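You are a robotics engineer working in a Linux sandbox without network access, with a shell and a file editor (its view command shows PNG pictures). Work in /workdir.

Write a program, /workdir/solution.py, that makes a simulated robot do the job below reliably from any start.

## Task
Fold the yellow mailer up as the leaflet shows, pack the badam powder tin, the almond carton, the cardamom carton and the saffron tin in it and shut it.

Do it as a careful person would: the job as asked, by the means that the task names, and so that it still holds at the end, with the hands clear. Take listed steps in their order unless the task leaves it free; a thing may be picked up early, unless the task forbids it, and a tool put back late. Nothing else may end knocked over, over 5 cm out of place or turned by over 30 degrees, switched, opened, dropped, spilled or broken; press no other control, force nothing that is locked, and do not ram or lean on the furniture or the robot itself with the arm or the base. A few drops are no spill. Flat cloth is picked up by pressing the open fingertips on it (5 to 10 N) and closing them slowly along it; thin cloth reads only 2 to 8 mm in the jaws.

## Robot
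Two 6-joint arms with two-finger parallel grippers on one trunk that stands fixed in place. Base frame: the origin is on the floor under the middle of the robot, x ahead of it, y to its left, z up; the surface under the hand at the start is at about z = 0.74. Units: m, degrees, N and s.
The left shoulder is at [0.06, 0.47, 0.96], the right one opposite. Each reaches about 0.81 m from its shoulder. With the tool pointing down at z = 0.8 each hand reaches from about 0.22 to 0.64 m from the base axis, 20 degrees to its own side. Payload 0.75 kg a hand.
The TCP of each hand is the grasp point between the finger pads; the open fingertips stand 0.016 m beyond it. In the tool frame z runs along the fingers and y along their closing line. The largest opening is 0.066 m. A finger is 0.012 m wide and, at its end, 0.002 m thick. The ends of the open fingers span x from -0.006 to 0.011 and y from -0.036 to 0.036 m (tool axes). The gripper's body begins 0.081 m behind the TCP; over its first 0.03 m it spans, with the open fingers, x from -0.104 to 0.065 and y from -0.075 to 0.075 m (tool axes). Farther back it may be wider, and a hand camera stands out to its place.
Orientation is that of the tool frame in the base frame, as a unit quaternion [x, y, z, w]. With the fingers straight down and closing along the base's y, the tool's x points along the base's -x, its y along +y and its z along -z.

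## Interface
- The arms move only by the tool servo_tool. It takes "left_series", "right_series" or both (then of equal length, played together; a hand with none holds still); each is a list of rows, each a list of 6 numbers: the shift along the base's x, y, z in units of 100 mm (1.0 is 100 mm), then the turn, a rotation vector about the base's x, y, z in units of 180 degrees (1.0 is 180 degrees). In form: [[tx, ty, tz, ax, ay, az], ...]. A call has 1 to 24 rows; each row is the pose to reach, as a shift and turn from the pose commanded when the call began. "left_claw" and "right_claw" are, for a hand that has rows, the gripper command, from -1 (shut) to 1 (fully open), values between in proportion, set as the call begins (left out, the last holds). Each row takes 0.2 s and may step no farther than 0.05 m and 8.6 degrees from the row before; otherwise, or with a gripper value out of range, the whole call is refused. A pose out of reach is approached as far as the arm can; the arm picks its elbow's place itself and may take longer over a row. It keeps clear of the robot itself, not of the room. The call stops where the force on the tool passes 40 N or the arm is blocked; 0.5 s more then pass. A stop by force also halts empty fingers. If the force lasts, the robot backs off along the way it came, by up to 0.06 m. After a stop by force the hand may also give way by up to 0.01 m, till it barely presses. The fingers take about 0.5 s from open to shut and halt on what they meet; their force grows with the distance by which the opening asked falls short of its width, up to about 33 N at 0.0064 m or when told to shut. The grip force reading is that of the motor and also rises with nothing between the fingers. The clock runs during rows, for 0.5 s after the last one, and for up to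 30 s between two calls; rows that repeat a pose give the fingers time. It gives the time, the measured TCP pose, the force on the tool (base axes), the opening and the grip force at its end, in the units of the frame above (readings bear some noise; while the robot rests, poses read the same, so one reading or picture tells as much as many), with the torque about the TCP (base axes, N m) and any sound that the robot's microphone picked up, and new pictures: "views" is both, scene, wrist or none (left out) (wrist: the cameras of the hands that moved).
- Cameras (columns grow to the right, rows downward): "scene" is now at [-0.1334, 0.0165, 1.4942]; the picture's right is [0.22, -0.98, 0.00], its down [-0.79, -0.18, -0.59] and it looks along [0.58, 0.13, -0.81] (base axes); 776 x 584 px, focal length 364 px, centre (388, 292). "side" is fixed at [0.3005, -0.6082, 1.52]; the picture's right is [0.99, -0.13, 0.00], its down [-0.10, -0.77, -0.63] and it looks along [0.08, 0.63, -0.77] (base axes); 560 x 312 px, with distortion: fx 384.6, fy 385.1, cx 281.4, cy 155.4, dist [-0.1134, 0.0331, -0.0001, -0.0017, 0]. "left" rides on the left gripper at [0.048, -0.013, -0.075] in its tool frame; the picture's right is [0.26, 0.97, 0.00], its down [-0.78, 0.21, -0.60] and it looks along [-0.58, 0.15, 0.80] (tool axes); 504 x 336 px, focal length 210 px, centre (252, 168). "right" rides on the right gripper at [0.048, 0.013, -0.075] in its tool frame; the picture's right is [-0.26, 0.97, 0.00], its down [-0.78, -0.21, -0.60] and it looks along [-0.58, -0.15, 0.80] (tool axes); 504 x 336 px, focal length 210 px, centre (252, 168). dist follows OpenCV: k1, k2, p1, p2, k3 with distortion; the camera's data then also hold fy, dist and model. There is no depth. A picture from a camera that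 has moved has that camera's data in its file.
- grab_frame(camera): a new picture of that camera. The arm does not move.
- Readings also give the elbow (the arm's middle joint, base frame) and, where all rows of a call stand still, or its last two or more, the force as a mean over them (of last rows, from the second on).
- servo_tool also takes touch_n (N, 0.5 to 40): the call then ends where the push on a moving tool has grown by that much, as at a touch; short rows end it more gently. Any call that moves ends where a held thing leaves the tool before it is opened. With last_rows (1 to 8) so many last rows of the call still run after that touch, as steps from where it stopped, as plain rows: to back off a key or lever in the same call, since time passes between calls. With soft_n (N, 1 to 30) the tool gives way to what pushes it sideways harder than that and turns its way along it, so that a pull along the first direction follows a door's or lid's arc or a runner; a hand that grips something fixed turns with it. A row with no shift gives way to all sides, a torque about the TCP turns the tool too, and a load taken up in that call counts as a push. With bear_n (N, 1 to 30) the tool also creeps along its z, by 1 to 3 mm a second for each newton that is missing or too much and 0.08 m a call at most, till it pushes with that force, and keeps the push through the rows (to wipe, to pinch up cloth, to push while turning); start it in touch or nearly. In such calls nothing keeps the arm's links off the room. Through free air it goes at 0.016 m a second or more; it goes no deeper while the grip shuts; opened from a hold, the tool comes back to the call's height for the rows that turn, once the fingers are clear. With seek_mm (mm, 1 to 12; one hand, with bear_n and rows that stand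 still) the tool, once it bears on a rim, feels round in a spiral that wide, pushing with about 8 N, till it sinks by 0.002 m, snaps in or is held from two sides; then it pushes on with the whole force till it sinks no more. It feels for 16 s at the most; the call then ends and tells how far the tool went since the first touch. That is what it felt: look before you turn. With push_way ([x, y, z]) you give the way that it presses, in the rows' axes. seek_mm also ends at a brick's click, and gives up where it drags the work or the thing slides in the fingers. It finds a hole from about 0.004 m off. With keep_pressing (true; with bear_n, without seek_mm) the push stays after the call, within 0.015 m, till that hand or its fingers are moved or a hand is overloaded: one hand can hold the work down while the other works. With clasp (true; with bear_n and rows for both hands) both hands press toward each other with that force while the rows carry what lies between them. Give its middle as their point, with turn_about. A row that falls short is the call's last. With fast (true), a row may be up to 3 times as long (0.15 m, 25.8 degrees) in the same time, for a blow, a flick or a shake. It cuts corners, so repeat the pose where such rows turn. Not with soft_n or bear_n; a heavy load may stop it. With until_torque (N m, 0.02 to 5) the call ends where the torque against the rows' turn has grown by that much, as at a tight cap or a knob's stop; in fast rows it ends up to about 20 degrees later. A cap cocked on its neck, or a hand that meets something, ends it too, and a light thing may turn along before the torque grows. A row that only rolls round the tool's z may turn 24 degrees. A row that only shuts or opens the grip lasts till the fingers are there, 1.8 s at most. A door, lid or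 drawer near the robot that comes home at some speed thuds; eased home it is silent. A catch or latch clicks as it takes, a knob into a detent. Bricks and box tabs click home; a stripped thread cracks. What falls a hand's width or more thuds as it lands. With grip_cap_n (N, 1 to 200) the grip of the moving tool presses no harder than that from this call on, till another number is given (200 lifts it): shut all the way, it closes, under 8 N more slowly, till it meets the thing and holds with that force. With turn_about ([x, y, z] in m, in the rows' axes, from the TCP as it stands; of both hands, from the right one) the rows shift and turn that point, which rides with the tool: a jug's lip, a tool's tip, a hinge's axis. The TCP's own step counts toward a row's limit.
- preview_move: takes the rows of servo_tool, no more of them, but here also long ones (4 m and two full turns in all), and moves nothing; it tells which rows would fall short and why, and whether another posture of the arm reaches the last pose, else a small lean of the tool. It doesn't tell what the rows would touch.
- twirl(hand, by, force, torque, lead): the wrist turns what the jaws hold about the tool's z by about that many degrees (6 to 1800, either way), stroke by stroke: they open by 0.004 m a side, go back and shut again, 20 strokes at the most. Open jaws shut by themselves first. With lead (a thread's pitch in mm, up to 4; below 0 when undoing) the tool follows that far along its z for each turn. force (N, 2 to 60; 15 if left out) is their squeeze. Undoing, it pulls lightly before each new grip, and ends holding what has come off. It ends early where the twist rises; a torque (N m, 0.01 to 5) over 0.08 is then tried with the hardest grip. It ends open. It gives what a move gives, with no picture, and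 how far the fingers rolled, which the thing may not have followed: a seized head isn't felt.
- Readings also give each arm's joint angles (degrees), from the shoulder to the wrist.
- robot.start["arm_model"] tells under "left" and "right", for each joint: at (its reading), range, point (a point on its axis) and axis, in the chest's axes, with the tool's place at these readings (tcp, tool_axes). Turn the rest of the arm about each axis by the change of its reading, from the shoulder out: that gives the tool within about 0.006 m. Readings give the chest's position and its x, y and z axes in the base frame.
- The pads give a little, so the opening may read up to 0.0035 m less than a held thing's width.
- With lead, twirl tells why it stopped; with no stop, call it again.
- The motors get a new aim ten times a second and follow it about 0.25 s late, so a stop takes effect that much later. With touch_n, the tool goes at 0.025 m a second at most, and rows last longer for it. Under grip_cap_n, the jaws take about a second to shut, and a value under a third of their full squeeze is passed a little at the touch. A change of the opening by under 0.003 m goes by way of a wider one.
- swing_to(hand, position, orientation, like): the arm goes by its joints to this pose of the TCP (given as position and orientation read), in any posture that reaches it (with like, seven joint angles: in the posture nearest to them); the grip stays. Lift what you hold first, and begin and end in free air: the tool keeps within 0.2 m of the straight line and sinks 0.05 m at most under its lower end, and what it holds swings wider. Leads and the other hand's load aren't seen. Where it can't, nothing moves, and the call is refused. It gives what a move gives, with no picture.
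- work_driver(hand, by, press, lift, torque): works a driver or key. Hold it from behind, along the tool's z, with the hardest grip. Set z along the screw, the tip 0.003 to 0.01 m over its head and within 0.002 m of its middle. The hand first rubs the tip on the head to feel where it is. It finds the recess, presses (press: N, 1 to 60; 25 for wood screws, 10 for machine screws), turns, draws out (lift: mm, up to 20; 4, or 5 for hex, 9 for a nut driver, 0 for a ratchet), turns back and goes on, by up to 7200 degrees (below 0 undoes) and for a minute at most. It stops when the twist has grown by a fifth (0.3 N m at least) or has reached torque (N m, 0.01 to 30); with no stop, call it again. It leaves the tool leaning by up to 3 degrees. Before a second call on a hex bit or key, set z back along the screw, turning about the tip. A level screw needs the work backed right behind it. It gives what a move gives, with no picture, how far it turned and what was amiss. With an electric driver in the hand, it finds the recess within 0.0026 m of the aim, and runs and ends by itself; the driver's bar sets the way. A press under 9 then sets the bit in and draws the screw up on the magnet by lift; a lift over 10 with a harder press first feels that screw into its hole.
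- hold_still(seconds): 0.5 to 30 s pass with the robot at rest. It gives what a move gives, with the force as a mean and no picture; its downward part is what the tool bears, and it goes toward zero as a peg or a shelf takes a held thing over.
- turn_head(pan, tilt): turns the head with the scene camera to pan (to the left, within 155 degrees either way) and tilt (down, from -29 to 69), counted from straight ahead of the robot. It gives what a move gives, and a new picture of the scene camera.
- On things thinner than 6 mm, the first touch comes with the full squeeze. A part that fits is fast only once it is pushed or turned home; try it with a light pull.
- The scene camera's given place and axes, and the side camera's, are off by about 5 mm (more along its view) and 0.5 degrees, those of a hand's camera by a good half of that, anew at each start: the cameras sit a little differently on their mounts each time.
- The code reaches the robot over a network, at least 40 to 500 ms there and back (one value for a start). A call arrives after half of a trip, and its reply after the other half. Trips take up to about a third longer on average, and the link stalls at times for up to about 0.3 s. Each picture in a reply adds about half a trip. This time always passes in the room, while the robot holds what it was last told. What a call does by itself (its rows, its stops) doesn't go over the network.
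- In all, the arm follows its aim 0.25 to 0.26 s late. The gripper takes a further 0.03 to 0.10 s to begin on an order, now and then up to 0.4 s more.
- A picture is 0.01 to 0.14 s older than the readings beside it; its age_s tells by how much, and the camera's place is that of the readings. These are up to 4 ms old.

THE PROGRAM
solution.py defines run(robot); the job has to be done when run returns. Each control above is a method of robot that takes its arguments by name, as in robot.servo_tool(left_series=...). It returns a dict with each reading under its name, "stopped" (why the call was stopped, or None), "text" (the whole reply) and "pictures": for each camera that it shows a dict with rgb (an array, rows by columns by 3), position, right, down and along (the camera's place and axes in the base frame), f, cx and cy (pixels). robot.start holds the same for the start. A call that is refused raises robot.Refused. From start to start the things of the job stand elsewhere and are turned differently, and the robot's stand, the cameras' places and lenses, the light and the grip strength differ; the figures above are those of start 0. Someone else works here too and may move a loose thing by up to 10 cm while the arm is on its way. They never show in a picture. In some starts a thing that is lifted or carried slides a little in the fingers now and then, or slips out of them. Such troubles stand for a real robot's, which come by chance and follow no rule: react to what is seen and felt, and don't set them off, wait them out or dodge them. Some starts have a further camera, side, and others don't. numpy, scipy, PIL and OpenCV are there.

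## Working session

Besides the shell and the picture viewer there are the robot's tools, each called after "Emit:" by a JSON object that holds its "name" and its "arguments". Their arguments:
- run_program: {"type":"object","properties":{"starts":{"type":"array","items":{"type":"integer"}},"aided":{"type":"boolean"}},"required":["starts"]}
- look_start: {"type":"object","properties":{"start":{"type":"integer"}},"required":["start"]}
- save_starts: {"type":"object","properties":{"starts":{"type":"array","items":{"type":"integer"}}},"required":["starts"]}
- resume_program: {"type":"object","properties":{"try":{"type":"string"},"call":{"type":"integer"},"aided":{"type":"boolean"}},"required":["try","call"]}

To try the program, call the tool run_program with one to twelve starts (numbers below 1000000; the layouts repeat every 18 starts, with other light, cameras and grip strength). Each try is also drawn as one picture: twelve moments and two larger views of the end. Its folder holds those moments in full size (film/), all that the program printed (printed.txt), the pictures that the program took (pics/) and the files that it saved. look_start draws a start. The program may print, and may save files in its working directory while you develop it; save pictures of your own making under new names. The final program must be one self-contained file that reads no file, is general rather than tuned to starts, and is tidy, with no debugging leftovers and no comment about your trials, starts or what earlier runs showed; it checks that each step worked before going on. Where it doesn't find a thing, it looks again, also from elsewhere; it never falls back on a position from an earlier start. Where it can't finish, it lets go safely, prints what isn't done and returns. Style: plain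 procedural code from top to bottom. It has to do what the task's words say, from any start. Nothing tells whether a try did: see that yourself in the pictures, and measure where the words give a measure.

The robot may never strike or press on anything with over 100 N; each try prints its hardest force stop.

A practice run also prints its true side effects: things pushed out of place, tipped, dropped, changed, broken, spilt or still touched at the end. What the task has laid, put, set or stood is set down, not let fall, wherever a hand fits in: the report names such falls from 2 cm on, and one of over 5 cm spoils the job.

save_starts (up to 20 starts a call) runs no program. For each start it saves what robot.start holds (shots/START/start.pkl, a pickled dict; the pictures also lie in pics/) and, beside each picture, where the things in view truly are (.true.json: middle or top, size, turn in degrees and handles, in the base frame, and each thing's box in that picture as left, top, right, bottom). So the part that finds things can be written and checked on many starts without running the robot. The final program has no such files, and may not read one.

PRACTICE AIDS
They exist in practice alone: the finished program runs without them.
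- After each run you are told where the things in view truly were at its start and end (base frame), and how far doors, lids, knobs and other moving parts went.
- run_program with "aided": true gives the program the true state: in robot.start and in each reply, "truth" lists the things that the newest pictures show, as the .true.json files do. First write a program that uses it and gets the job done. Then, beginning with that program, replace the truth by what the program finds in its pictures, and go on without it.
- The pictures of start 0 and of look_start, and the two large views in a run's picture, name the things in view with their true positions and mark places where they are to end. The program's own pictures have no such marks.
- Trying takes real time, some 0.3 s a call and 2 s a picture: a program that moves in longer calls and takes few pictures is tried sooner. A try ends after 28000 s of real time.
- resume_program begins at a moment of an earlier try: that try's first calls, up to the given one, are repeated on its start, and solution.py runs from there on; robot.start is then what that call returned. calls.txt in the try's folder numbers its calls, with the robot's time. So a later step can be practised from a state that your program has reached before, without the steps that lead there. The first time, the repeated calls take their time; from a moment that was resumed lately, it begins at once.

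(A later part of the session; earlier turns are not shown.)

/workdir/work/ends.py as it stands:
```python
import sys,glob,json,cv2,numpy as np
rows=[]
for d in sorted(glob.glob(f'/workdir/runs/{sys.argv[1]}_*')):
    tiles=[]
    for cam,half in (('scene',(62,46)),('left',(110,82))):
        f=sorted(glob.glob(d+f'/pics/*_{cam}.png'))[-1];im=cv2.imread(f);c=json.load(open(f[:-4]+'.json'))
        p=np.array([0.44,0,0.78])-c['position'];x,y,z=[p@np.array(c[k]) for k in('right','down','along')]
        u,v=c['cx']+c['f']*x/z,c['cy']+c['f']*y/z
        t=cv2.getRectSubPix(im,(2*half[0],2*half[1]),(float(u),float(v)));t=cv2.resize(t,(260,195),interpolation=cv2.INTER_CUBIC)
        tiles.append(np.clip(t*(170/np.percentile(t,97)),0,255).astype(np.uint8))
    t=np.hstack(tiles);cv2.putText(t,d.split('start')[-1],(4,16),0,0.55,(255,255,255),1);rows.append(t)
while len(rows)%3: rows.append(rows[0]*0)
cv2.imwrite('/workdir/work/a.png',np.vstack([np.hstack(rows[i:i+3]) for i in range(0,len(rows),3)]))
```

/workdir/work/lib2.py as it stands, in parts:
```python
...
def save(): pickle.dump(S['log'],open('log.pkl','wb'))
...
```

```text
truly, parts that move: yellow mailer left wall top turns from 90 (shut) to 0 (open) degrees: 0 at the start, -0.8 to 99.6 on the way, 92.8 at the end; yellow mailer left outer wall turns from 90 (shut) to 0 (open) degrees: 0 at the start, -9.1 to 93 on the way, 89.6 at the end; yellow mailer left inner wall turns from 90 (shut) to 0 (open) degrees: 0 at the start, -0.3 to 107.2 on the way, 86.6 at the end; yellow mailer left back ear turns from 90 (shut) to 0 (open) degrees: 0 at the start, -21.1 to 130.3 on the way, 89.6 at the end; yellow mailer right front ear turns from 90 (shut) to 0 (open) degrees: -0 at the start, -29.1 to 139.6 on the way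, 89.6 at the end; yellow mailer right outer wall turns from 90 (shut) to 0 (open) degrees: 0 at the start, -3.1 to 90.4 on the way, 89.6 at the end; yellow mailer front wall turns from 90 (shut) to 0 (open) degrees: 0 at the start, 0 to 147.3 on the way, 88.6 at the end; yellow mailer left front ear turns from 90 (shut) to 0 (open) degrees: -0 at the start, -29.5 to 141 on the way, 89.6 at the end
The mailer is folded, packed and shut.

start 813: the program ran to its end; ended at 1323 s after 437 calls; force stops 0; side effects: none; picture: runs/102_start813/film.png
truly, at the start (base frame, m): yellow mailer middle [0.315, 0.049, 0.741], turned -107.0 degrees; badam powder tin middle [0.235, 0.298, 0.753], turned 162.0 degrees; yellow mailer inside top [0.319, 0.048, 0.743], turned -107.0 degrees; almond carton middle [0.549, 0.252, 0.75], turned 108.0 degrees; cardamom carton middle [0.603, -0.176, 0.749], turned -177.0 degrees; saffron tin middle [0.359, -0.282, 0.748], turned 137.0 degrees; yellow mailer right back ear middle [0.367, -0.108, 0.741], turned to 0.0 degrees (shut 90.0, open 0.0); yellow mailer right wall top middle [0.263, -0.117, 0.741], turned to 0.0 degrees (shut 90.0, open 0.0); yellow mailer right outer wall middle [0.273, -0.084, 0.741], turned to 0.0 degrees (shut 90.0, open 0.0); yellow mailer right inner wall middle [0.253, -0.15, 0.741], turned to 0.0 degrees (shut 90.0, open 0.0); yellow mailer left wall top middle [0.368, 0.216, 0.741], turned to 0.0 degrees (shut 90.0, open 0.0); yellow mailer left inner wall middle [0.378, 0.249, 0.741], turned to 0.0 degrees (shut 90.0, open 0.0); yellow mailer left outer wall middle [0.357, 0.183, 0.741], turned to 0.0 degrees (shut 90.0, open 0.0); yellow mailer right lid wing middle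 [0.466, -0.125, 0.741], turned to 0.0 degrees (shut 90.0, open 0.0); yellow mailer left front ear middle [0.264, 0.207, 0.741], turned to -0.0 degrees (shut 90.0, open 0.0); yellow mailer back wall middle [0.409, 0.02, 0.741], turned to -0.0 degrees (shut 90.0, open 0.0)
truly, at the end (base frame, m): yellow mailer middle [0.43, -0.007, 0.741], turned -90.0 degrees; badam powder tin middle [0.462, -0.061, 0.756], turned 110.0 degrees; yellow mailer inside top [0.434, -0.007, 0.743], turned -90.0 degrees; almond carton middle [0.434, 0.052, 0.753], turned 176.0 degrees; cardamom carton middle [0.43, -0.003, 0.752], turned 178.0 degrees; saffron tin middle [0.398, -0.054, 0.751], turned -164.0 degrees; yellow mailer left wall top middle [0.43, 0.098, 0.804], turned to 92.2 degrees (shut 90.0, open 0.0); yellow mailer right wall top middle [0.43, -0.112, 0.804], turned to 94.1 degrees (shut 90.0, open 0.0); yellow mailer left outer wall middle [0.43, 0.101, 0.773], turned to 89.6 degrees (shut 90.0, open 0.0); yellow mailer right outer wall middle [0.43, -0.116, 0.773], turned to 89.6 degrees (shut 90.0, open 0.0); yellow mailer left lid wing middle [0.43, 0.09, 0.779], turned to 88.7 degrees (shut 90.0, open 0.0); yellow mailer left front ear middle [0.392, 0.098, 0.773], turned to 89.6 degrees (shut 90.0, open 0.0); yellow mailer left inner wall middle [0.43, 0.094, 0.773], turned to 87.4 degrees (shut 90.0, open 0.0); yellow mailer right lid wing middle [0.43, -0.105, 0.779], turned to 88.9 degrees (shut 90.0, open 0.0); yellow mailer right front ear middle [0.392, -0.112, 0.773], turned to 89.6 degrees (shut 90.0, open 0.0); yellow mailer right inner wall middle [0.43, -0.109, 0.773], turned to 85.4 degrees (shut 90.0, open 0.0)
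truly, parts that move: yellow mailer right back ear turns from 90 (shut) to 0 (open) degrees: 0 at the start, -7.8 to 130.7 on the way, 89.6 at the end; yellow mailer right wall top turns from 90 (shut) to 0 (open) degrees: 0 at the start, -0.3 to 99.5 on the way, 94.1 at the end; yellow mailer right outer wall turns from 90 (shut) to 0 (open) degrees: 0 at the start, -2.5 to 90.4 on the way, 89.6 at the end; yellow mailer right inner wall turns from 90 (shut) to 0 (open) degrees: 0 at the start, 0 to 107.6 on the way, 85.4 at the end; yellow mailer left wall top turns from 90 (shut) to 0 (open) degrees: 0 at the start, -0.9 to 99.1 on the way, 92.2 at the end; yellow mailer left inner wall turns from 90 (shut) to 0 (open) degrees: 0 at the start, 0 to 112.9 on the way, 87.4 at the end; yellow mailer left outer wall turns from 90 (shut) to 0 (open) degrees: 0 at the start, -2.2 to 93.9 on the way, 89.6 at the end; yellow mailer right lid wing turns from 90 (shut) to 0 (open) degrees: 0 at the start, -3.6 to 90 on the way, 88.9 at the end
The mailer is folded, packed and shut.
```

```bash
cd /workdir && python3 work/ends.py 102; ls runs/102_start807 runs/102_start807/film; ls runs/102_start807/pics | tail -80; tail -150 runs/102_start807/calls.txt | cut -c1-110 | awk 'NR%6==0'
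```

```text
runs/102_start807:
calls.txt
film
film.png
pics
printed.txt
solution.py

runs/102_start807/film:
00_0s.png
01_71s.png
02_171s.png
03_351s.png
04_493s.png
05_698s.png
06_895s.png
07_976s.png
08_1054s.png
09_1126s.png
10_1178s.png
11_1312s.png
365_left.json
365_left.png
366_left.json
366_left.png
371_scene.json
371_scene.png
381_left.json
381_left.png
381_right.json
381_right.png
381_scene.json
381_scene.png
382_left.json
382_left.png
385_scene.json
385_scene.png
386_left.json
386_left.png
387_left.json
387_left.png
392_scene.json
392_scene.png
403_left.json
403_left.png
403_right.json
403_right.png
403_scene.json
403_scene.png
404_left.json
404_left.png
407_scene.json
407_scene.png
408_right.json
408_right.png
409_right.json
409_right.png
414_scene.json
414_scene.png
422_left.json
422_left.png
422_right.json
422_right.png
422_scene.json
422_scene.png
423_left.json
423_left.png
426_scene.json
426_scene.png
428_right.json
428_right.png
429_right.json
429_right.png
433_scene.json
433_scene.png
441_left.json
441_left.png
441_right.json
441_right.png
441_scene.json
441_scene.png
442_left.json
442_left.png
443_left.json
443_left.png
443_right.json
443_right.png
443_scene.json
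443_scene.png
458_left.json
458_left.png
458_right.json
458_right.png
458_scene.json
458_scene.png
487_left.json
487_left.png
487_right.json
487_right.png
487_scene.json
487_scene.png
305 926.6 s servo_tool
311 935.1 s servo_tool
317 941.9 s swing_to
323 961.6 s servo_tool
329 984.2 s servo_tool
335 998.5 s servo_tool
341 1008.7 s servo_tool
347 1031.7 s servo_tool
353 1045.2 s servo_tool
359 1061.1 s servo_tool
365 1077.1 s servo_tool
371 1092.0 s servo_tool
377 1109.1 s servo_tool
383 1119.6 s servo_tool
389 1137.1 s turn_head
395 1153.7 s servo_tool
401 1165.7 s servo_tool
407 1184.3 s servo_tool
413 1205.0 s servo_tool
419 1224.6 s servo_tool
425 1245.3 s servo_tool
431 1261.2 s servo_tool
437 1274.0 s servo_tool
443 1282.6 s servo_tool
449 1312.0 s servo_tool
```

View /workdir/runs/102_start807/film.png

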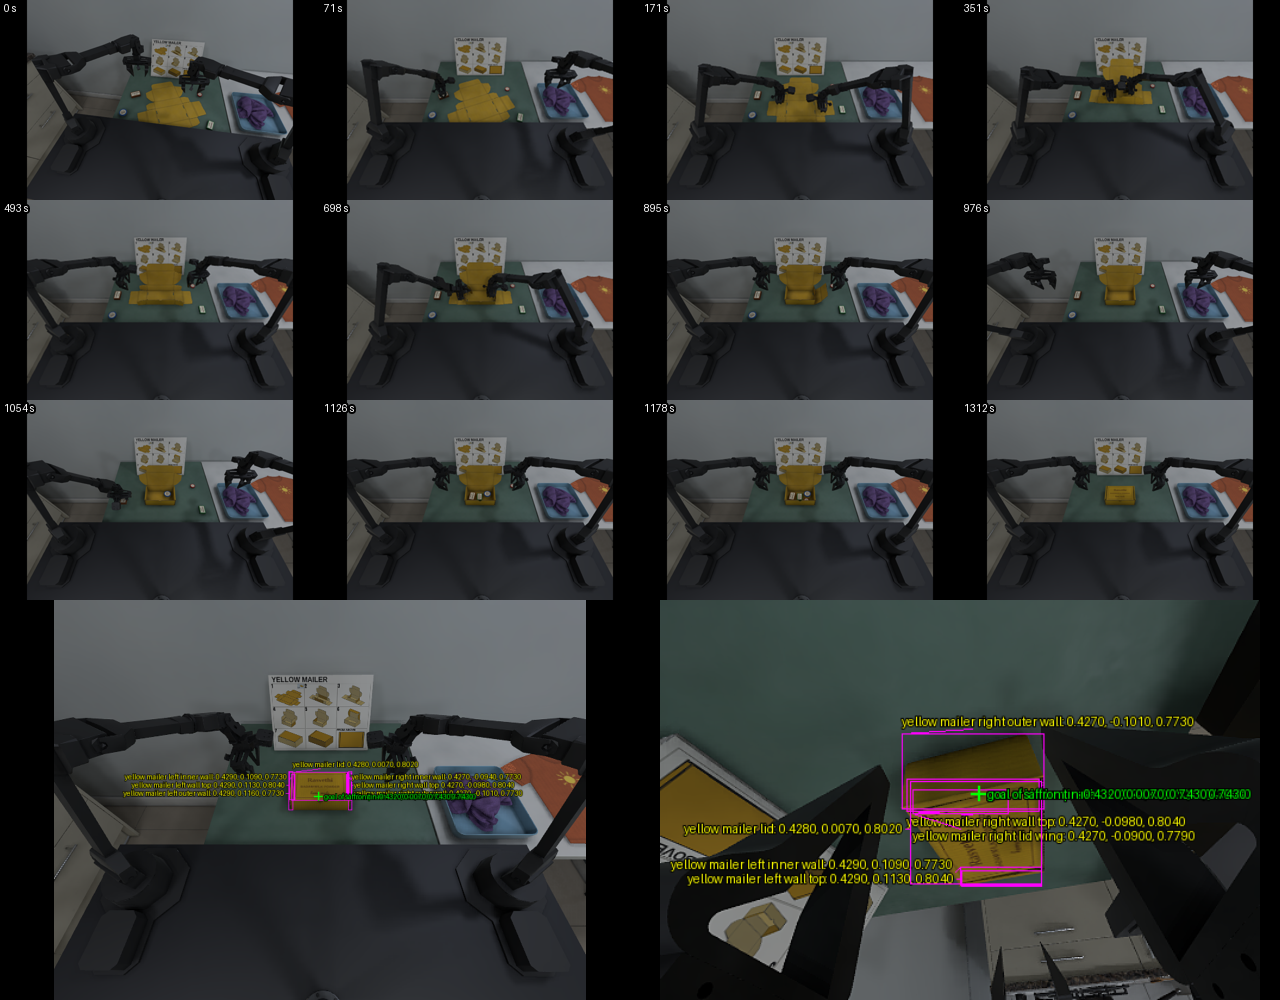

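```bash
cd /workdir && python3 - <<'E'
from PIL import Image
import numpy as np
d='runs/102_start807/'
a=Image.open(d+'film/10_1178s.png').convert('RGB'); print(a.size)
ims=[]
for f in ['pics/441_scene.png','pics/458_scene.png']:
    im=Image.open(d+f).convert('RGB').crop((308,200,468,330)).resize((640,520),Image.LANCZOS); ims.append(im)
ims.append(Image.open(d+'pics/442_left.png').convert('RGB').resize((780,520)))
W=sum(i.width for i in ims); o=Image.new('RGB',(W,520)); x=0
for i in ims: o.paste(i,(x,0)); x+=i.width
Image.fromarray(np.clip(np.array(o)*1.6,0,255).astype('uint8')).save('work/b.png')
E
```

```text
(640, 400)
```

View /workdir/work/a.png

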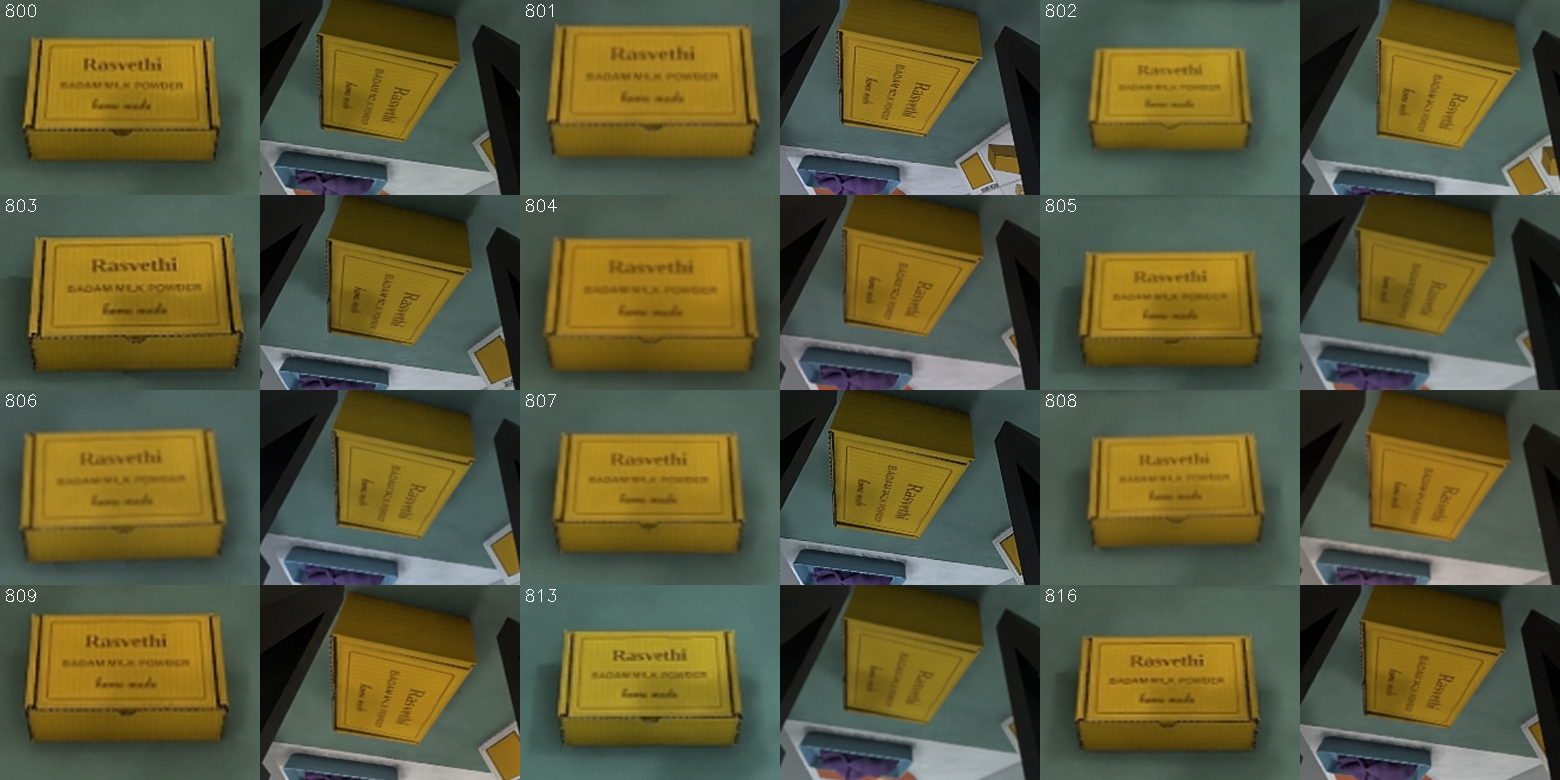

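View /workdir/work/b.png

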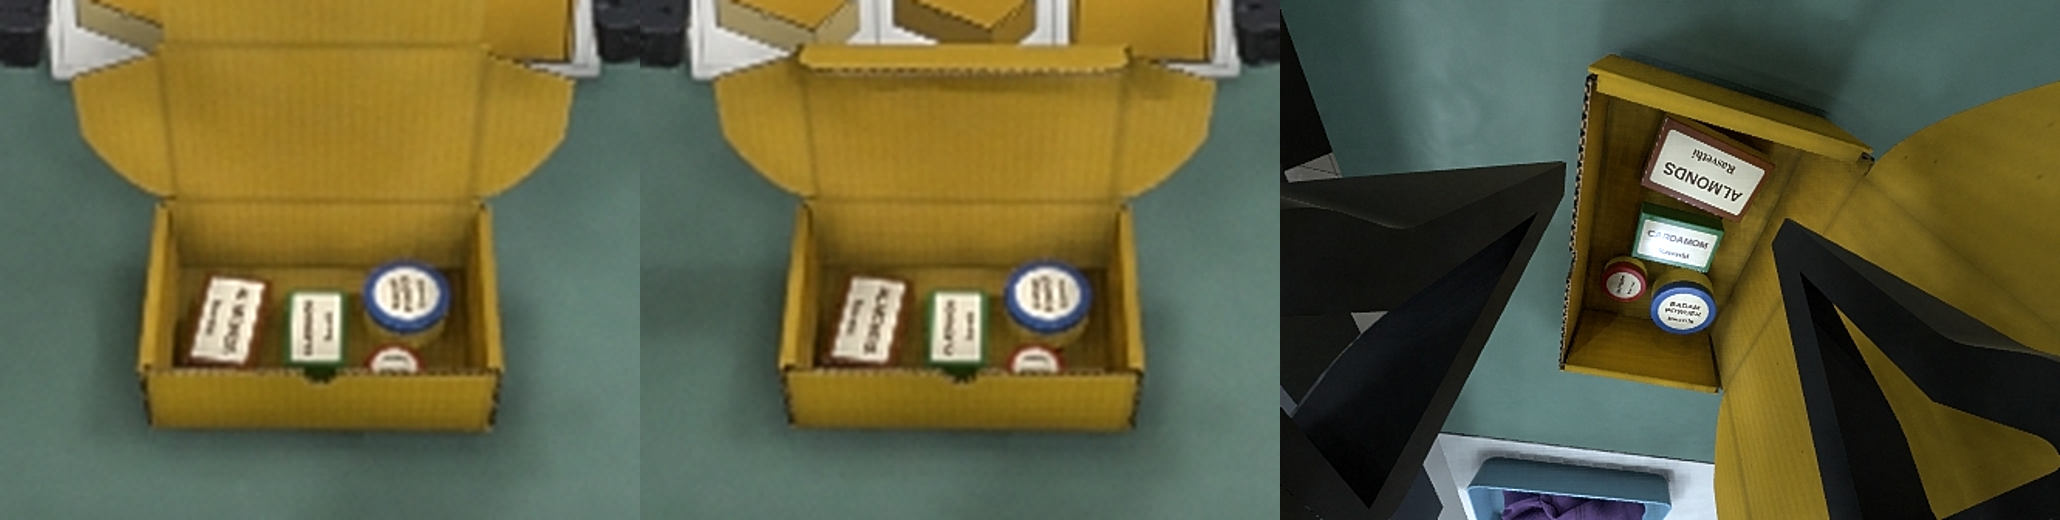

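```bash
cd /workdir && sed -n 520,980p solution.py
```

```text
            ask('turn_head', pan=0, tilt=HEAD_TILT)
        yield camera


def find_blank():
    """Find the flat blank, and from its known size the head camera's error."""
    box.update(zip(PLACE, NEAR))
    for camera in head_views():
        find_mailer(camera, range(-180, 180, 3))
        fit_mailer([view_of('scene')])
        error, information, close = fit_camera(view_of('scene'), (6, 4, 3), np.repeat([0.2, 2], 3))
        if close.sum() > 150 and close.mean() > 0.8:
            now['head error'] = error
            return
    raise Failed('the mailer was not found')


def calibrate():
    """Learn each arm's true geometry from how its camera sees the flat blank."""
    stations = [(350, 200, 110, 0, 0, -90), (350, 150, 70, 0, 0, -45), (300, 125, 70, 0, 0, 0), (350, 140, 70, 25, 10, 0),
                (400, 120, 70, 0, 0, 70), (400, 110, 60, -20, -35, 0), (440, 110, 70, -12, -45, -90), (480, 130, 70, -20, -20, -90),
                (440, 140, 70, 0, 0, -135), (420, 120, 70, 0, -15, -180), (340, 150, 60, 20, 5, -90)]
    sightings = {hand: [] for hand in SIDE}
    for count, (x, y, height, lean_x, lean_y, yaw) in enumerate(2 * stations, 1):
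        move({hand: [x, s * y + box['y'] / 2, TABLE + height, lean_x, s * lean_y, s * yaw, 0] for hand, s in SIDE.items()},
             dwell=1, views='both')
        for hand in SIDE if mailer_lies_still(1.5) else ():
            camera = view_of(hand)
            change, information, close = fit_camera(camera, (40, 30, 20, 12, 8, 5, 4, 4), 0.05)
            if close.sum() > 40 and close.mean() > 0.6:
                spread = np.linalg.inv(information) + np.diag(np.repeat([0.3, 0.05], 3) ** 2)
                sightings[hand].append((shifted(camera, change), np.linalg.cholesky(np.linalg.inv(spread)).T))
                fit_arm(hand, sightings[hand])
        if count >= len(stations) and min(map(len, sightings.values())) >= 7:
            return
    raise Failed('the hand cameras do not see the blank well enough')


def recentre():
    """A shift that both arms seem to share is mostly the head camera's error, so take it out of all places."""
    shift = 0.8 * np.mean([arm[hand]['errors'][6:8] for hand in SIDE], 0)
    for hand in SIDE:
        arm[hand]['errors'][6:8] -= shift
        arm[hand]['pose'] = read_pose(hand)
    now['head error'][:2] -= shift
    box.update(x=box['x'] - shift[0], y=box['y'] - shift[1])


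def looking(hand):
    return on(hand, -10, 215, 140, 0, -14, -90)


def three_views():
    move({hand: [np.r_[looking(hand)[:5], arm[hand]['pose'][5], 0], looking(hand)] for hand in SIDE},
         dwell=1, views='both', grip=dict.fromkeys(SIDE, 66))
    return [view_of(name) for name in ('scene', *SIDE)]


def look(expected=None):
    """Measure the mailer's place and folds with all three cameras; the folds expected to have changed are searched widely."""
    measure(three_views(), expected or {})


def coverage(cameras, state):
    """How well the pictures show card where this state has card."""
    return sum(camera['card'][::2, ::2][silhouette(camera, state, 2) > 0].sum() for camera in cameras)


def darkness(camera, state, edges):
    """How much darker than the card beside them these cut edges look, where they are in sight against card."""
    pixels = project(camera, edges)
    line = pixels[:, :2].mean(1)[:, None] + normals(pixels)[:, None] * [[-3], [0], [3]]
    red, on_card = np.log(sample(camera['rgb'], line)[..., 0] + 20), (sample(camera['card'], line)[:, ::2] > 0.5).all(1)
    return np.minimum(red.max(1) - red[:, 1], 0.4)[on_card & in_sight(camera, state, edges[:, :2].mean(1))]


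def loose(name):
    """Whether a fold is worth measuring: not locked, not too narrow and not hidden inside."""
    parent = PANELS[name][0]
    hidden = parent.endswith(('lid', 'top')) and box[parent] > 72
    return not (name in locked or name.endswith('top') or hidden)


def measure(cameras, expected):
    before = dict(box)
    box.update(expected)
    if fit_mailer(cameras[:1], (16, 8, 4)) < 0.5 and not find_mailer(cameras[0], before['yaw'] + np.arange(-45, 46, 3)):
        box.update({key: before[key] for key in PLACE})
    fit_mailer(cameras, (10, 5))
    stages = [{name: before[name] + share * (angle - before[name]) for name, angle in expected.items()}
              for share in np.linspace(0, 1.2, 37)]
    box.update(max(stages, key=lambda stage: agreement(cameras, {**box, **stage})))
    for name in filter(loose, expected):
        scan_fold(cameras, name, 39)
    fit_mailer(cameras, (10, 6, 4, 3), [name for name in PANELS if box[name] and loose(name)])
    for name, panel in PANELS.items():
        if name.endswith('ear') and box[panel[0]] > 60 and loose(name):
            scan_fold(cameras, name, 15)


def find_mailer(camera, yaws):
    """Search the table for the mailer's shape, as it is folded now."""
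    x, y = np.arange(100, 660, 4), np.arange(-560, 560, 4)
    card, around = sample(camera['card'], project(camera, level_grid(x, y, CARD))), np.arange(-336, 337, 4)
    best, guess, patch = 0, dict(box), project(camera, level_grid(around + box['x'], around + box['y'], CARD))
    for yaw in yaws:
        shape = sample(np.float32(silhouette(camera, dict(guess, yaw=yaw))), patch)
        score = cv2.filter2D(card, -1, shape / shape.sum(), borderType=cv2.BORDER_CONSTANT)
        if score.max() > best:
            best, (i, j) = score.max(), np.unravel_index(score.argmax(), score.shape)
            box.update(x=x[i], y=y[j], yaw=yaw)
    return fit_mailer([camera]) > 0.6


def in_sight(camera, state, points):
    """Which of these points no panel hides from the camera."""
    seen = np.ones(len(points), bool)
    for name, (R, t) in panel_frames(state).items():
        eye, mine, corners = (camera['p'] - t) @ R - [0, 0, CARD / 2], (points - t) @ R - [0, 0, CARD / 2], FACES[name][0, :, :2]
        through = (mine + (eye - mine) * mine[:, 2:] / (mine[:, 2:] - eye[2] + 1e-9))[:, :2]
        seen &= ~((mine[:, 2] * np.sign(eye[2]) < -2) & ((through > corners.min(0)) & (through < corners.max(0))).all(1))
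    return seen


def agreement(cameras, state):
    edges = np.vstack(list(placed(CUT_EDGES, state).values()))
    return 0.015 * coverage(cameras, state) + sum((darkness(camera, state, edges) - 0.1).sum() for camera in cameras)


# Finding and carrying the goods

GOODS = {
    'badam powder tin': dict(size=(56, 56, 26), label=(42, 42), tint=(0, -1, 1), place=(26, -3), tilt=27, push=-1),
    'almond carton': dict(size=(75, 46, 20), label=(65, 36), tint=(1, 0, -1), place=(4, 44), tilt=15, push=1),
    'cardamom carton': dict(size=(62, 40, 18), label=(54, 32), tint=(-1, 3, -2), place=(4, 4), tilt=15, push=0),
    'saffron tin': dict(size=(38, 38, 17), label=(28, 28), tint=(1, -1.5, 0.5), place=(-28, -46), tilt=3, push=0)}
STANDING = {**dict(zip(PLACE, FAR)), **{name: 89 for name in PANELS if 'wall' in name or 'ear' in name}}
places = {}
carried = set()
packed = {}


def outside(size, yaw, offsets):
    """How far outside of a round or square-cornered thing these offsets from its middle lie."""
    if size[0] == size[1]:
        return np.hypot(offsets[..., 0], offsets[..., 1]) - size[0] / 2
    return (abs(offsets[..., :2] @ rz(yaw)[:2, :2]) - np.array(size[:2]) / 2).max(-1)


def search_good(camera, name, middle, reach, cell, others, floor=0):
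    """The x, y and yaw within reach and off the other goods' places at which a good's label shows in its coloured rim, or None."""
    good, patch = GOODS[name], level_grid(*[np.arange(-48, 48.1, cell)] * 2, 0)
    grid = level_grid(*(c + np.arange(-r - 50, r + 50.1, cell) for c, r in zip(middle, reach)), floor + good['size'][2])
    rgb = sample(camera['rgb'], project(camera, grid))
    white = np.log(rgb.min(2) + 25)
    tint = (rgb / (rgb.sum(2, keepdims=True) + 20) - TABLE_COLOUR / TABLE_COLOUR.sum()) @ good['tint']
    vacant = np.all([outside(GOODS[other]['size'], yaw, grid - [x, y, 0]) > 8 for other, (x, y, yaw) in others.items()], 0)
    best = (-1,)
    for yaw in range(0, 180 if good['size'][0] > good['size'][1] else 1, int(2 * cell)):
        inner, outer = (np.maximum(2.5 - abs(outside(good['label'], yaw, patch) - band), 0) for band in (cell - 3.5, cell + 1.5))
        contrast = cv2.filter2D(white, -1, inner / inner.sum() - outer / outer.sum())
        rim = cv2.filter2D(tint, -1, outer / outer.sum())
        score = np.maximum(contrast, 0) * np.clip(rim, 0.01, 0.16) * vacant
        k = np.unravel_index(score.argmax(), score.shape)
        if score[k] > best[0]:
            best = score[k], grid[k], yaw, rim[k], inner, outer
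    score, top, yaw, rim, inner, outer = best
    white = np.log(sample(camera['rgb'], project(camera, patch * [1, 1, 0] + top)).min(2) + 25)
    sector = np.round(np.arctan2(patch[..., 1], patch[..., 0]) * 6 / np.pi) % 12
    contrasts = sorted(np.average(white, weights=inner * (sector == i)) - np.average(white, weights=outer * (sector == i))
                       for i in range(12))
    return np.r_[top[:2], yaw] if contrasts[2] > 0.2 and rim > 0.05 else None


def packed_places():
    return {name: np.r_[at(u, v, 0)[:2], yaw + box['yaw']] for name, (u, v, yaw) in packed.items()}


def search_areas():
    """Pictures with the part of the table to search in each: all of it from the head, then its two ends from the hands."""
    for camera in head_views():
        yield camera, (430, -50), (200, 430)
    close_ups = []
    for x, y in ((300, 430), (440, 430), (570, 430), (570, 320), (440, 320), (300, 320)):
        move({hand: [x, s * y, TABLE + 150, 0, 0, -90 * s, 0] for hand, s in SIDE.items()}, dwell=1, views='wrist')
        close_ups += [(view_of(hand), (x, s * (y - 70)), (50, 80)) for hand, s in SIDE.items()]
    yield from close_ups


def survey():
    """Find the goods that are not packed yet."""
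    found = packed_places()
    for camera, middle, reach in search_areas():
        for name in GOODS:
            place = None if name in found else search_good(camera, name, middle, reach, 2, found)
            if place is not None:
                found[name] = place
        places.update(found)
        if len(found) == len(GOODS):
            return
    raise Failed(f'the {min(GOODS.keys() - found)} was not found')


def gripping(x, y, yaw, tilt, height):
    """The pose that holds a thing level with its foot at this height, the fingers tilted toward the camera's side."""
    return np.r_[x, y, TABLE + 7 + height, -tilt * rz(yaw)[:2, 0], yaw, 0]


def obstacles(but, state=box):
    """Points on the robot's plate, the leaflet, the mailer's raised panels and the other goods."""
    across, plate = np.arange(-500, 500, 10), np.array([135, 155, 175]) + body_margin(hand_for(places[but]))
    points = [level_grid(plate, across, 98), level_grid([675], across, 20), level_grid([690], across, 100)]
    points += [rim[rim[..., 2] > TABLE + 8] for rim in placed(RIMS, state).values()]
    for name, (x, y, yaw) in places.items():
        top = level_grid(*[np.arange(-44, 45, 4)] * 2, GOODS[name]['size'][2])
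        if name != but:
            points.append(top[outside(GOODS[name]['size'], yaw, top) < 1] + [x, y, 0])
    return np.vstack([mine.reshape(-1, 3) for mine in points])


def room(hand, pose, points):
    """The margin that the open hand has in this pose, to these points and to the limits of the arm."""
    q = joints_for(hand, pose)
    if q is None:
        return -99
    x, y, back = ((points - pose[:3]) @ axes_of(pose) * [1, 1, -1]).T
    flare = np.clip(back, 0, 68) * 0.41
    parts = [(abs(x) - 5 - flare, abs(y) - 35 - flare, -back, back - 91), (abs(x) - 29, abs(y) - 82, 87 - back, back - 220),
             (abs(x - 45) - 26, abs(y) - 39, 77 - back, back - 116), (abs(x + 70) - 43, abs(y) - 25, 100 - back, back - 153)]
    return min(min(np.max(part, 0).min() for part in parts), 69 - q[1], q[2] - 24, q[4] - 10, 170 - abs(q[5]))


def wrist_reaches(hand, x, y, yaw):
    return abs(yaw - np.degrees(np.arctan2(y - 470 * SIDE[hand], x - 60))) < 172


def hand_for(place):
    return 'left' if place[1] > 0 else 'right'


def room_along(hand, route, points):
    """The least margin on the way through these poses, up to what counts as ample."""
    return min(15, *(room(hand, pose, points) for leg in zip(route, route[1:]) for pose in np.linspace(*leg, 12)[1:]))


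def clearest(hand, routes, points):
    return max(routes, key=lambda route: room_along(hand, [arm[hand]['pose'], *route], points))


def grips(name, place, points, tilts=(0, 15, 27, 36)):
    """The ways to pick a good up from this place, as margin, yaw and tilt, the best first."""
    (x, y, yaw), hand, size = place, hand_for(place), GOODS[name]['size']
    yaws = [a for a in yaw + np.arange(-540, 541, 180 if size[0] > size[1] else 15)
            if -230 < a * SIDE[hand] < 170 and wrist_reaches(hand, x, y, a)]
    ways = [(min(room(hand, drawn_back(gripping(x, y, a, tilt, 0), back), points) for back in (0, 70)), a, tilt)
            for a in yaws for tilt in tilts]
    return sorted((way for way in ways if way[0] > 0),
                  key=lambda way: -min(way[0], 10) + way[2] / 10 + abs(way[1] + 120 * SIDE[hand]) / 100)


def check_held(hand, name):
    arm[hand]['loaded'] = opening(hand) > 10
    if abs(opening(hand) - GOODS[name]['size'][1] + 1) > 4:
        raise Failed(f'the {name} is not in the hand')


def pick(hand, name, yaw, tilt):
    """Look at a good from close by till it is seen to lie still, then grip and lift it."""
    hover = drawn_back(gripping(*places[name][:2], yaw, tilt, 0), 70)
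    routes = [[turned(hand, hover), hover + height * UP, hover] for height in (25, 70, 110)]
    move({hand: clearest(hand, routes, obstacles(name))}, grip={hand: 66}, dwell=1, views='wrist')
    for tolerance in (15, 3.5):
        place = search_good(view_of(hand), name, places[name][:2], (8, 8), 1, {})
        if place is None:
            raise Failed(f'the {name} is gone')
        change = place - places[name]
        if np.hypot(*change[:2]) > tolerance or abs(wrapped(change[2], 180)) > 15:
            raise Failed(f'the {name} has moved')
        places[name], yaw = place, yaw + wrapped(change[2], 180)
        grip = gripping(*place[:2], yaw, tilt, 0)
        move({hand: drawn_back(grip, 40)} if tolerance > 5 else {hand: grip}, step=6, views='wrist' if tolerance > 5 else None)
    move({hand: grip}, grip={hand: 0}, squeeze=20, dwell=3)
    check_held(hand, name)
    move({hand: grip + 38 * UP}, step=15)
    check_held(hand, name)
    return yaw


def set_down(hand, name, pose):
    check_held(hand, name)
    move({hand: pose + 25 * UP}, step=12)
    move({hand: pose}, step=5)
    move({hand: pose}, grip={hand: GOODS[name]['size'][1] + 7})
    arm[hand]['loaded'] = False
    move({hand: pose + 88 * UP}, step=15)


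def free_room(camera):
    """A grid over the table with each point's distance from the table's edges and the room that folding needs."""
    grid = level_grid(np.arange(180, 670, 4), np.arange(-520, 520, 4), 0)
    x, y = grid[..., 0], grid[..., 1]
    green = np.mean(sample(camera['green'], project(camera, grid))[15:-5] > 0.05, 0) > 0.55
    free = np.uint8((y > y[0, green].min() - 14) & (y < y[0, green].max() + 14) & (abs(y) > 194) & (x > 212) & (x < 665))
    if 'right outer wall' not in locked:
        for near, far, half in ((180, 510, 243), (400, 470, 290)):
            free[(x >= near) & (x <= far) & (abs(y) < half)] = 0
        for place in np.linspace([box[key] for key in PLACE], NEAR, 8):
            for corners in placed(FACES, dict(zip(PLACE, place))).values():
                cv2.fillPoly(free, [np.int32((corners[0] - grid[0, 0])[:, 1::-1] / 4 + 0.5)], 0)
    return grid, 4 * cv2.distanceTransform(free, cv2.DIST_L2, 5)


def margins(free, size, yaw):
    return cv2.erode(free, np.uint8(outside(size, yaw, level_grid(*[np.arange(-48, 49, 4)] * 2, 0)) < 0), borderValue=0)


def in_the_way(name):
    grid, free = free_room(view_of('scene'))
    i, j = np.int32((places[name][:2] - grid[0, 0, :2]) / 4 + 0.5)
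    return margins(free, GOODS[name]['size'], places[name][2])[i, j] < 4


def free_spots(name):
    """The places outside of the room that folding needs where a good could lie, the best first."""
    size, (x, y), spots = GOODS[name]['size'], places[name][:2], []
    grid, free = free_room(view_of('scene'))
    reach = np.hypot(grid[..., 0] - 60, abs(grid[..., 1]) - 470)
    for end in (0, 45, 90, 135) if size[0] > size[1] else (0,):
        margin = margins(free, size, end) * (grid[..., 1] * y > 0)
        cost = np.hypot(grid[..., 0] - x, grid[..., 1] - y) / 40 + np.maximum(abs(reach - 420) - 110, 0) / 8 - np.minimum(margin, 24)
        spots += [(c, *point[:2], end) for c, point in zip(cost[margin >= 8], grid[margin >= 8])]
    return [spot[1:] for spot in sorted(spots)]


def put_aside(name):
    """Move a good to a free spot, if possible to one where it is easy to grip once the mailer stands."""
    good, hand, points, later = GOODS[name], hand_for(places[name]), obstacles(name), obstacles(name, STANDING)
    ways, spots = grips(name, places[name], points)[:4], free_spots(name)
    for choosy, (x, y, end) in product((True, False) if ways else (), spots):
        if outside(good['size'], end, points - [x, y, 0]).min() < (32 if choosy else 20):
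            continue
        if choosy and not any(way[0] > 5 for way in grips(name, (x, y, end), later, [good['tilt']])):
            continue
        for margin, yaw, tilt in ways:
            goal = gripping(x, y, yaw + wrapped(end - places[name][2], 180), tilt, 0)
            route = [gripping(*places[name][:2], yaw, tilt, 38), goal + 38 * UP, goal]
            if wrist_reaches(hand, x, y, goal[5]) and room(hand, goal, points) > 5 and room_along(hand, route, points) > 0:
                pick(hand, name, yaw, tilt)
                move({hand: goal + 38 * UP})
                return set_down(hand, name, goal)
    raise Failed(f'there is no way to put the {name} aside')


def drag_forward(name):
    """Draw a good away from the robot's plate under a fingertip."""
    hand, top = hand_for(places[name]), np.r_[places[name][:2], TABLE + GOODS[name]['size'][2], -20, 0, 0, 0]
    press({hand: top}, 4)
    move({hand: top + [55, 0, 0, 0, 0, 0, 4]}, step=4)
    rise([hand], 120)


def set_free(name):
    """Move a good that cannot be gripped for packing where it lies, or else what stands too close to it."""
    near = [other for other in GOODS if other not in (name, *packed) and np.hypot(*(places[other] - places[name])[:2]) < 95]
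    movable = [other for other in (name, *near) if grips(other, places[other], obstacles(other))]
    if not movable and places[name][0] < 285:
        return drag_forward(name)
    if not movable:
        slide_to(np.add(FAR, [-25, -60 * np.sign(places[name][1]), 0]))
        survey()
    put_aside(movable[0] if movable else name)


def pack(name):
    """Carry a good low round the standing lid, over the wall and down; the first two are then pushed on to a side wall."""
    (u, v), width = GOODS[name]['place'], GOODS[name]['size'][1]
    hand, tilt, push = hand_for(places[name]), GOODS[name]['tilt'], GOODS[name]['push']
    if note_if_packed(name, places[name]):
        return
    ways = grips(name, places[name], obstacles(name), [tilt])
    if not ways:
        return set_free(name)
    first, last, along = pick(hand, name, *ways[0][1:]), -180 * SIDE[hand], max(in_box(places[name])[0], -50)
    routes = [[gripping(*on(hand, ahead, wide, 0)[:2], yaw, tilt, 38) for ahead, yaw in ((along, first), between, (-50, last))]
              for wide in (260, 290, 320, 345) for between in ((-50, first), (along, last))]
    move({hand: clearest(hand, routes, obstacles(name))}, views='scene')
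    check_held(hand, name)
    mailer_lies_still(5)
    beside, goal = (gripping(*pose[:2], last + box['yaw'], tilt, CARD) for pose in (on(hand, u, 175, 0), at(u, v, 0)))
    carried.add(name)
    move({hand: beside + 79 * UP})
    move({hand: goal + 79 * UP}, step=20)
    set_down(hand, name, goal)
    if push:
        start, end = (at(u, side, 11, tilt, 0, last) for side in (v - push * (width / 2 + 16), push * (76 - width)))
        move({hand: start + 40 * UP}, grip={hand: 0})
        move({hand: [start, end]}, step=5)
        move({hand: [start, start + 85 * UP]}, step=15)


def note_if_packed(name, place):
    """A good is packed once it has been carried to the mailer and is seen inside."""
    if name in carried and place is not None and (abs(in_box(place)[:2]) < [55, 90]).all():
        places[name], packed[name] = place, (*in_box(place)[:2], place[2] - box['yaw'])
    return name in packed


def look_inside(name):
    """Measure the mailer anew and see from above, with one hand's camera or else the other's, whether a good lies in it."""
    look()
    for hand in SIDE if name in carried else ():
        move({hand: on(hand, -25, 90, 135, 0, 0, -90)}, dwell=1, views='wrist')
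        place = search_good(view_of(hand), name, (box['x'], box['y']), (20, 45), 1.5, packed_places(), CARD)
        if note_if_packed(name, place):
            return
        move({hand: looking(hand)})


# Folding the walls

def behind(name, point, angles, lean, yaw=0, width=0, gap=0, lean_along=(0, 0)):
    """The pose that puts the outer fingertip behind this point of a panel, the fingers leaning over its crease."""
    inward, b = -np.r_[PANELS[name][2], 0], np.radians(lean)
    tip = spot(name, np.r_[point, -gap], angles)
    middle = tip + (width / 2 + 1) * (inward * np.cos(b) + [0, 0, np.sin(b)])
    return at(*middle, *(lean * inward[:2] + lean_along), yaw)


def holding(name, point, angles, slant, near_yaw):
    """The pose that pinches a panel at this point of the flat blank, the fingers aimed at its crease but for the slant."""
    R = rz(box['yaw']) @ panel_frames(angles)[name][0]
    z, y = R @ rz(slant) @ -np.r_[PANELS[name][2], 0], R[:, 2]
    tip = at(*spot(name, np.r_[point, CARD / 2], angles))[:3]
    poses = [pose_of(tip, np.c_[np.cross(k * y, z), k * y, z], near_yaw) for k in (1, -1)]
    return min(poses, key=lambda pose: abs(pose[5] - near_yaw))


def pinch(poses, name):
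    """Bring the open fingers round a panel and shut them on it."""
    move(poses, step=8)
    move(poses, grip=dict.fromkeys(poses, 0))
    if not all(1.2 < opening(hand) < 6 for hand in poses):
        raise Failed(f'the {name} is not between the fingers')


def by_front_wall(hand, angle):
    s = SIDE[hand]
    return holding('front wall', (-110, 60 * s), {'front wall': angle}, -22 * s, 90 * s)


def hold_front_wall(hand):
    pose = by_front_wall(hand, box['front wall'])
    move({hand: [turned(hand, pose), drawn_back(pose, 70), drawn_back(pose, 40)]}, grip={hand: 30})
    pinch({hand: pose}, 'front wall')


def poses_on_way(goal, pose):
    """What a pose that rides on the mailer passes through when the mailer goes to this place."""
    first, poses = dict(box), []
    for box['x'], box['y'], box['yaw'] in np.linspace([box[key] for key in PLACE], goal, 6):
        poses.append(pose())
```

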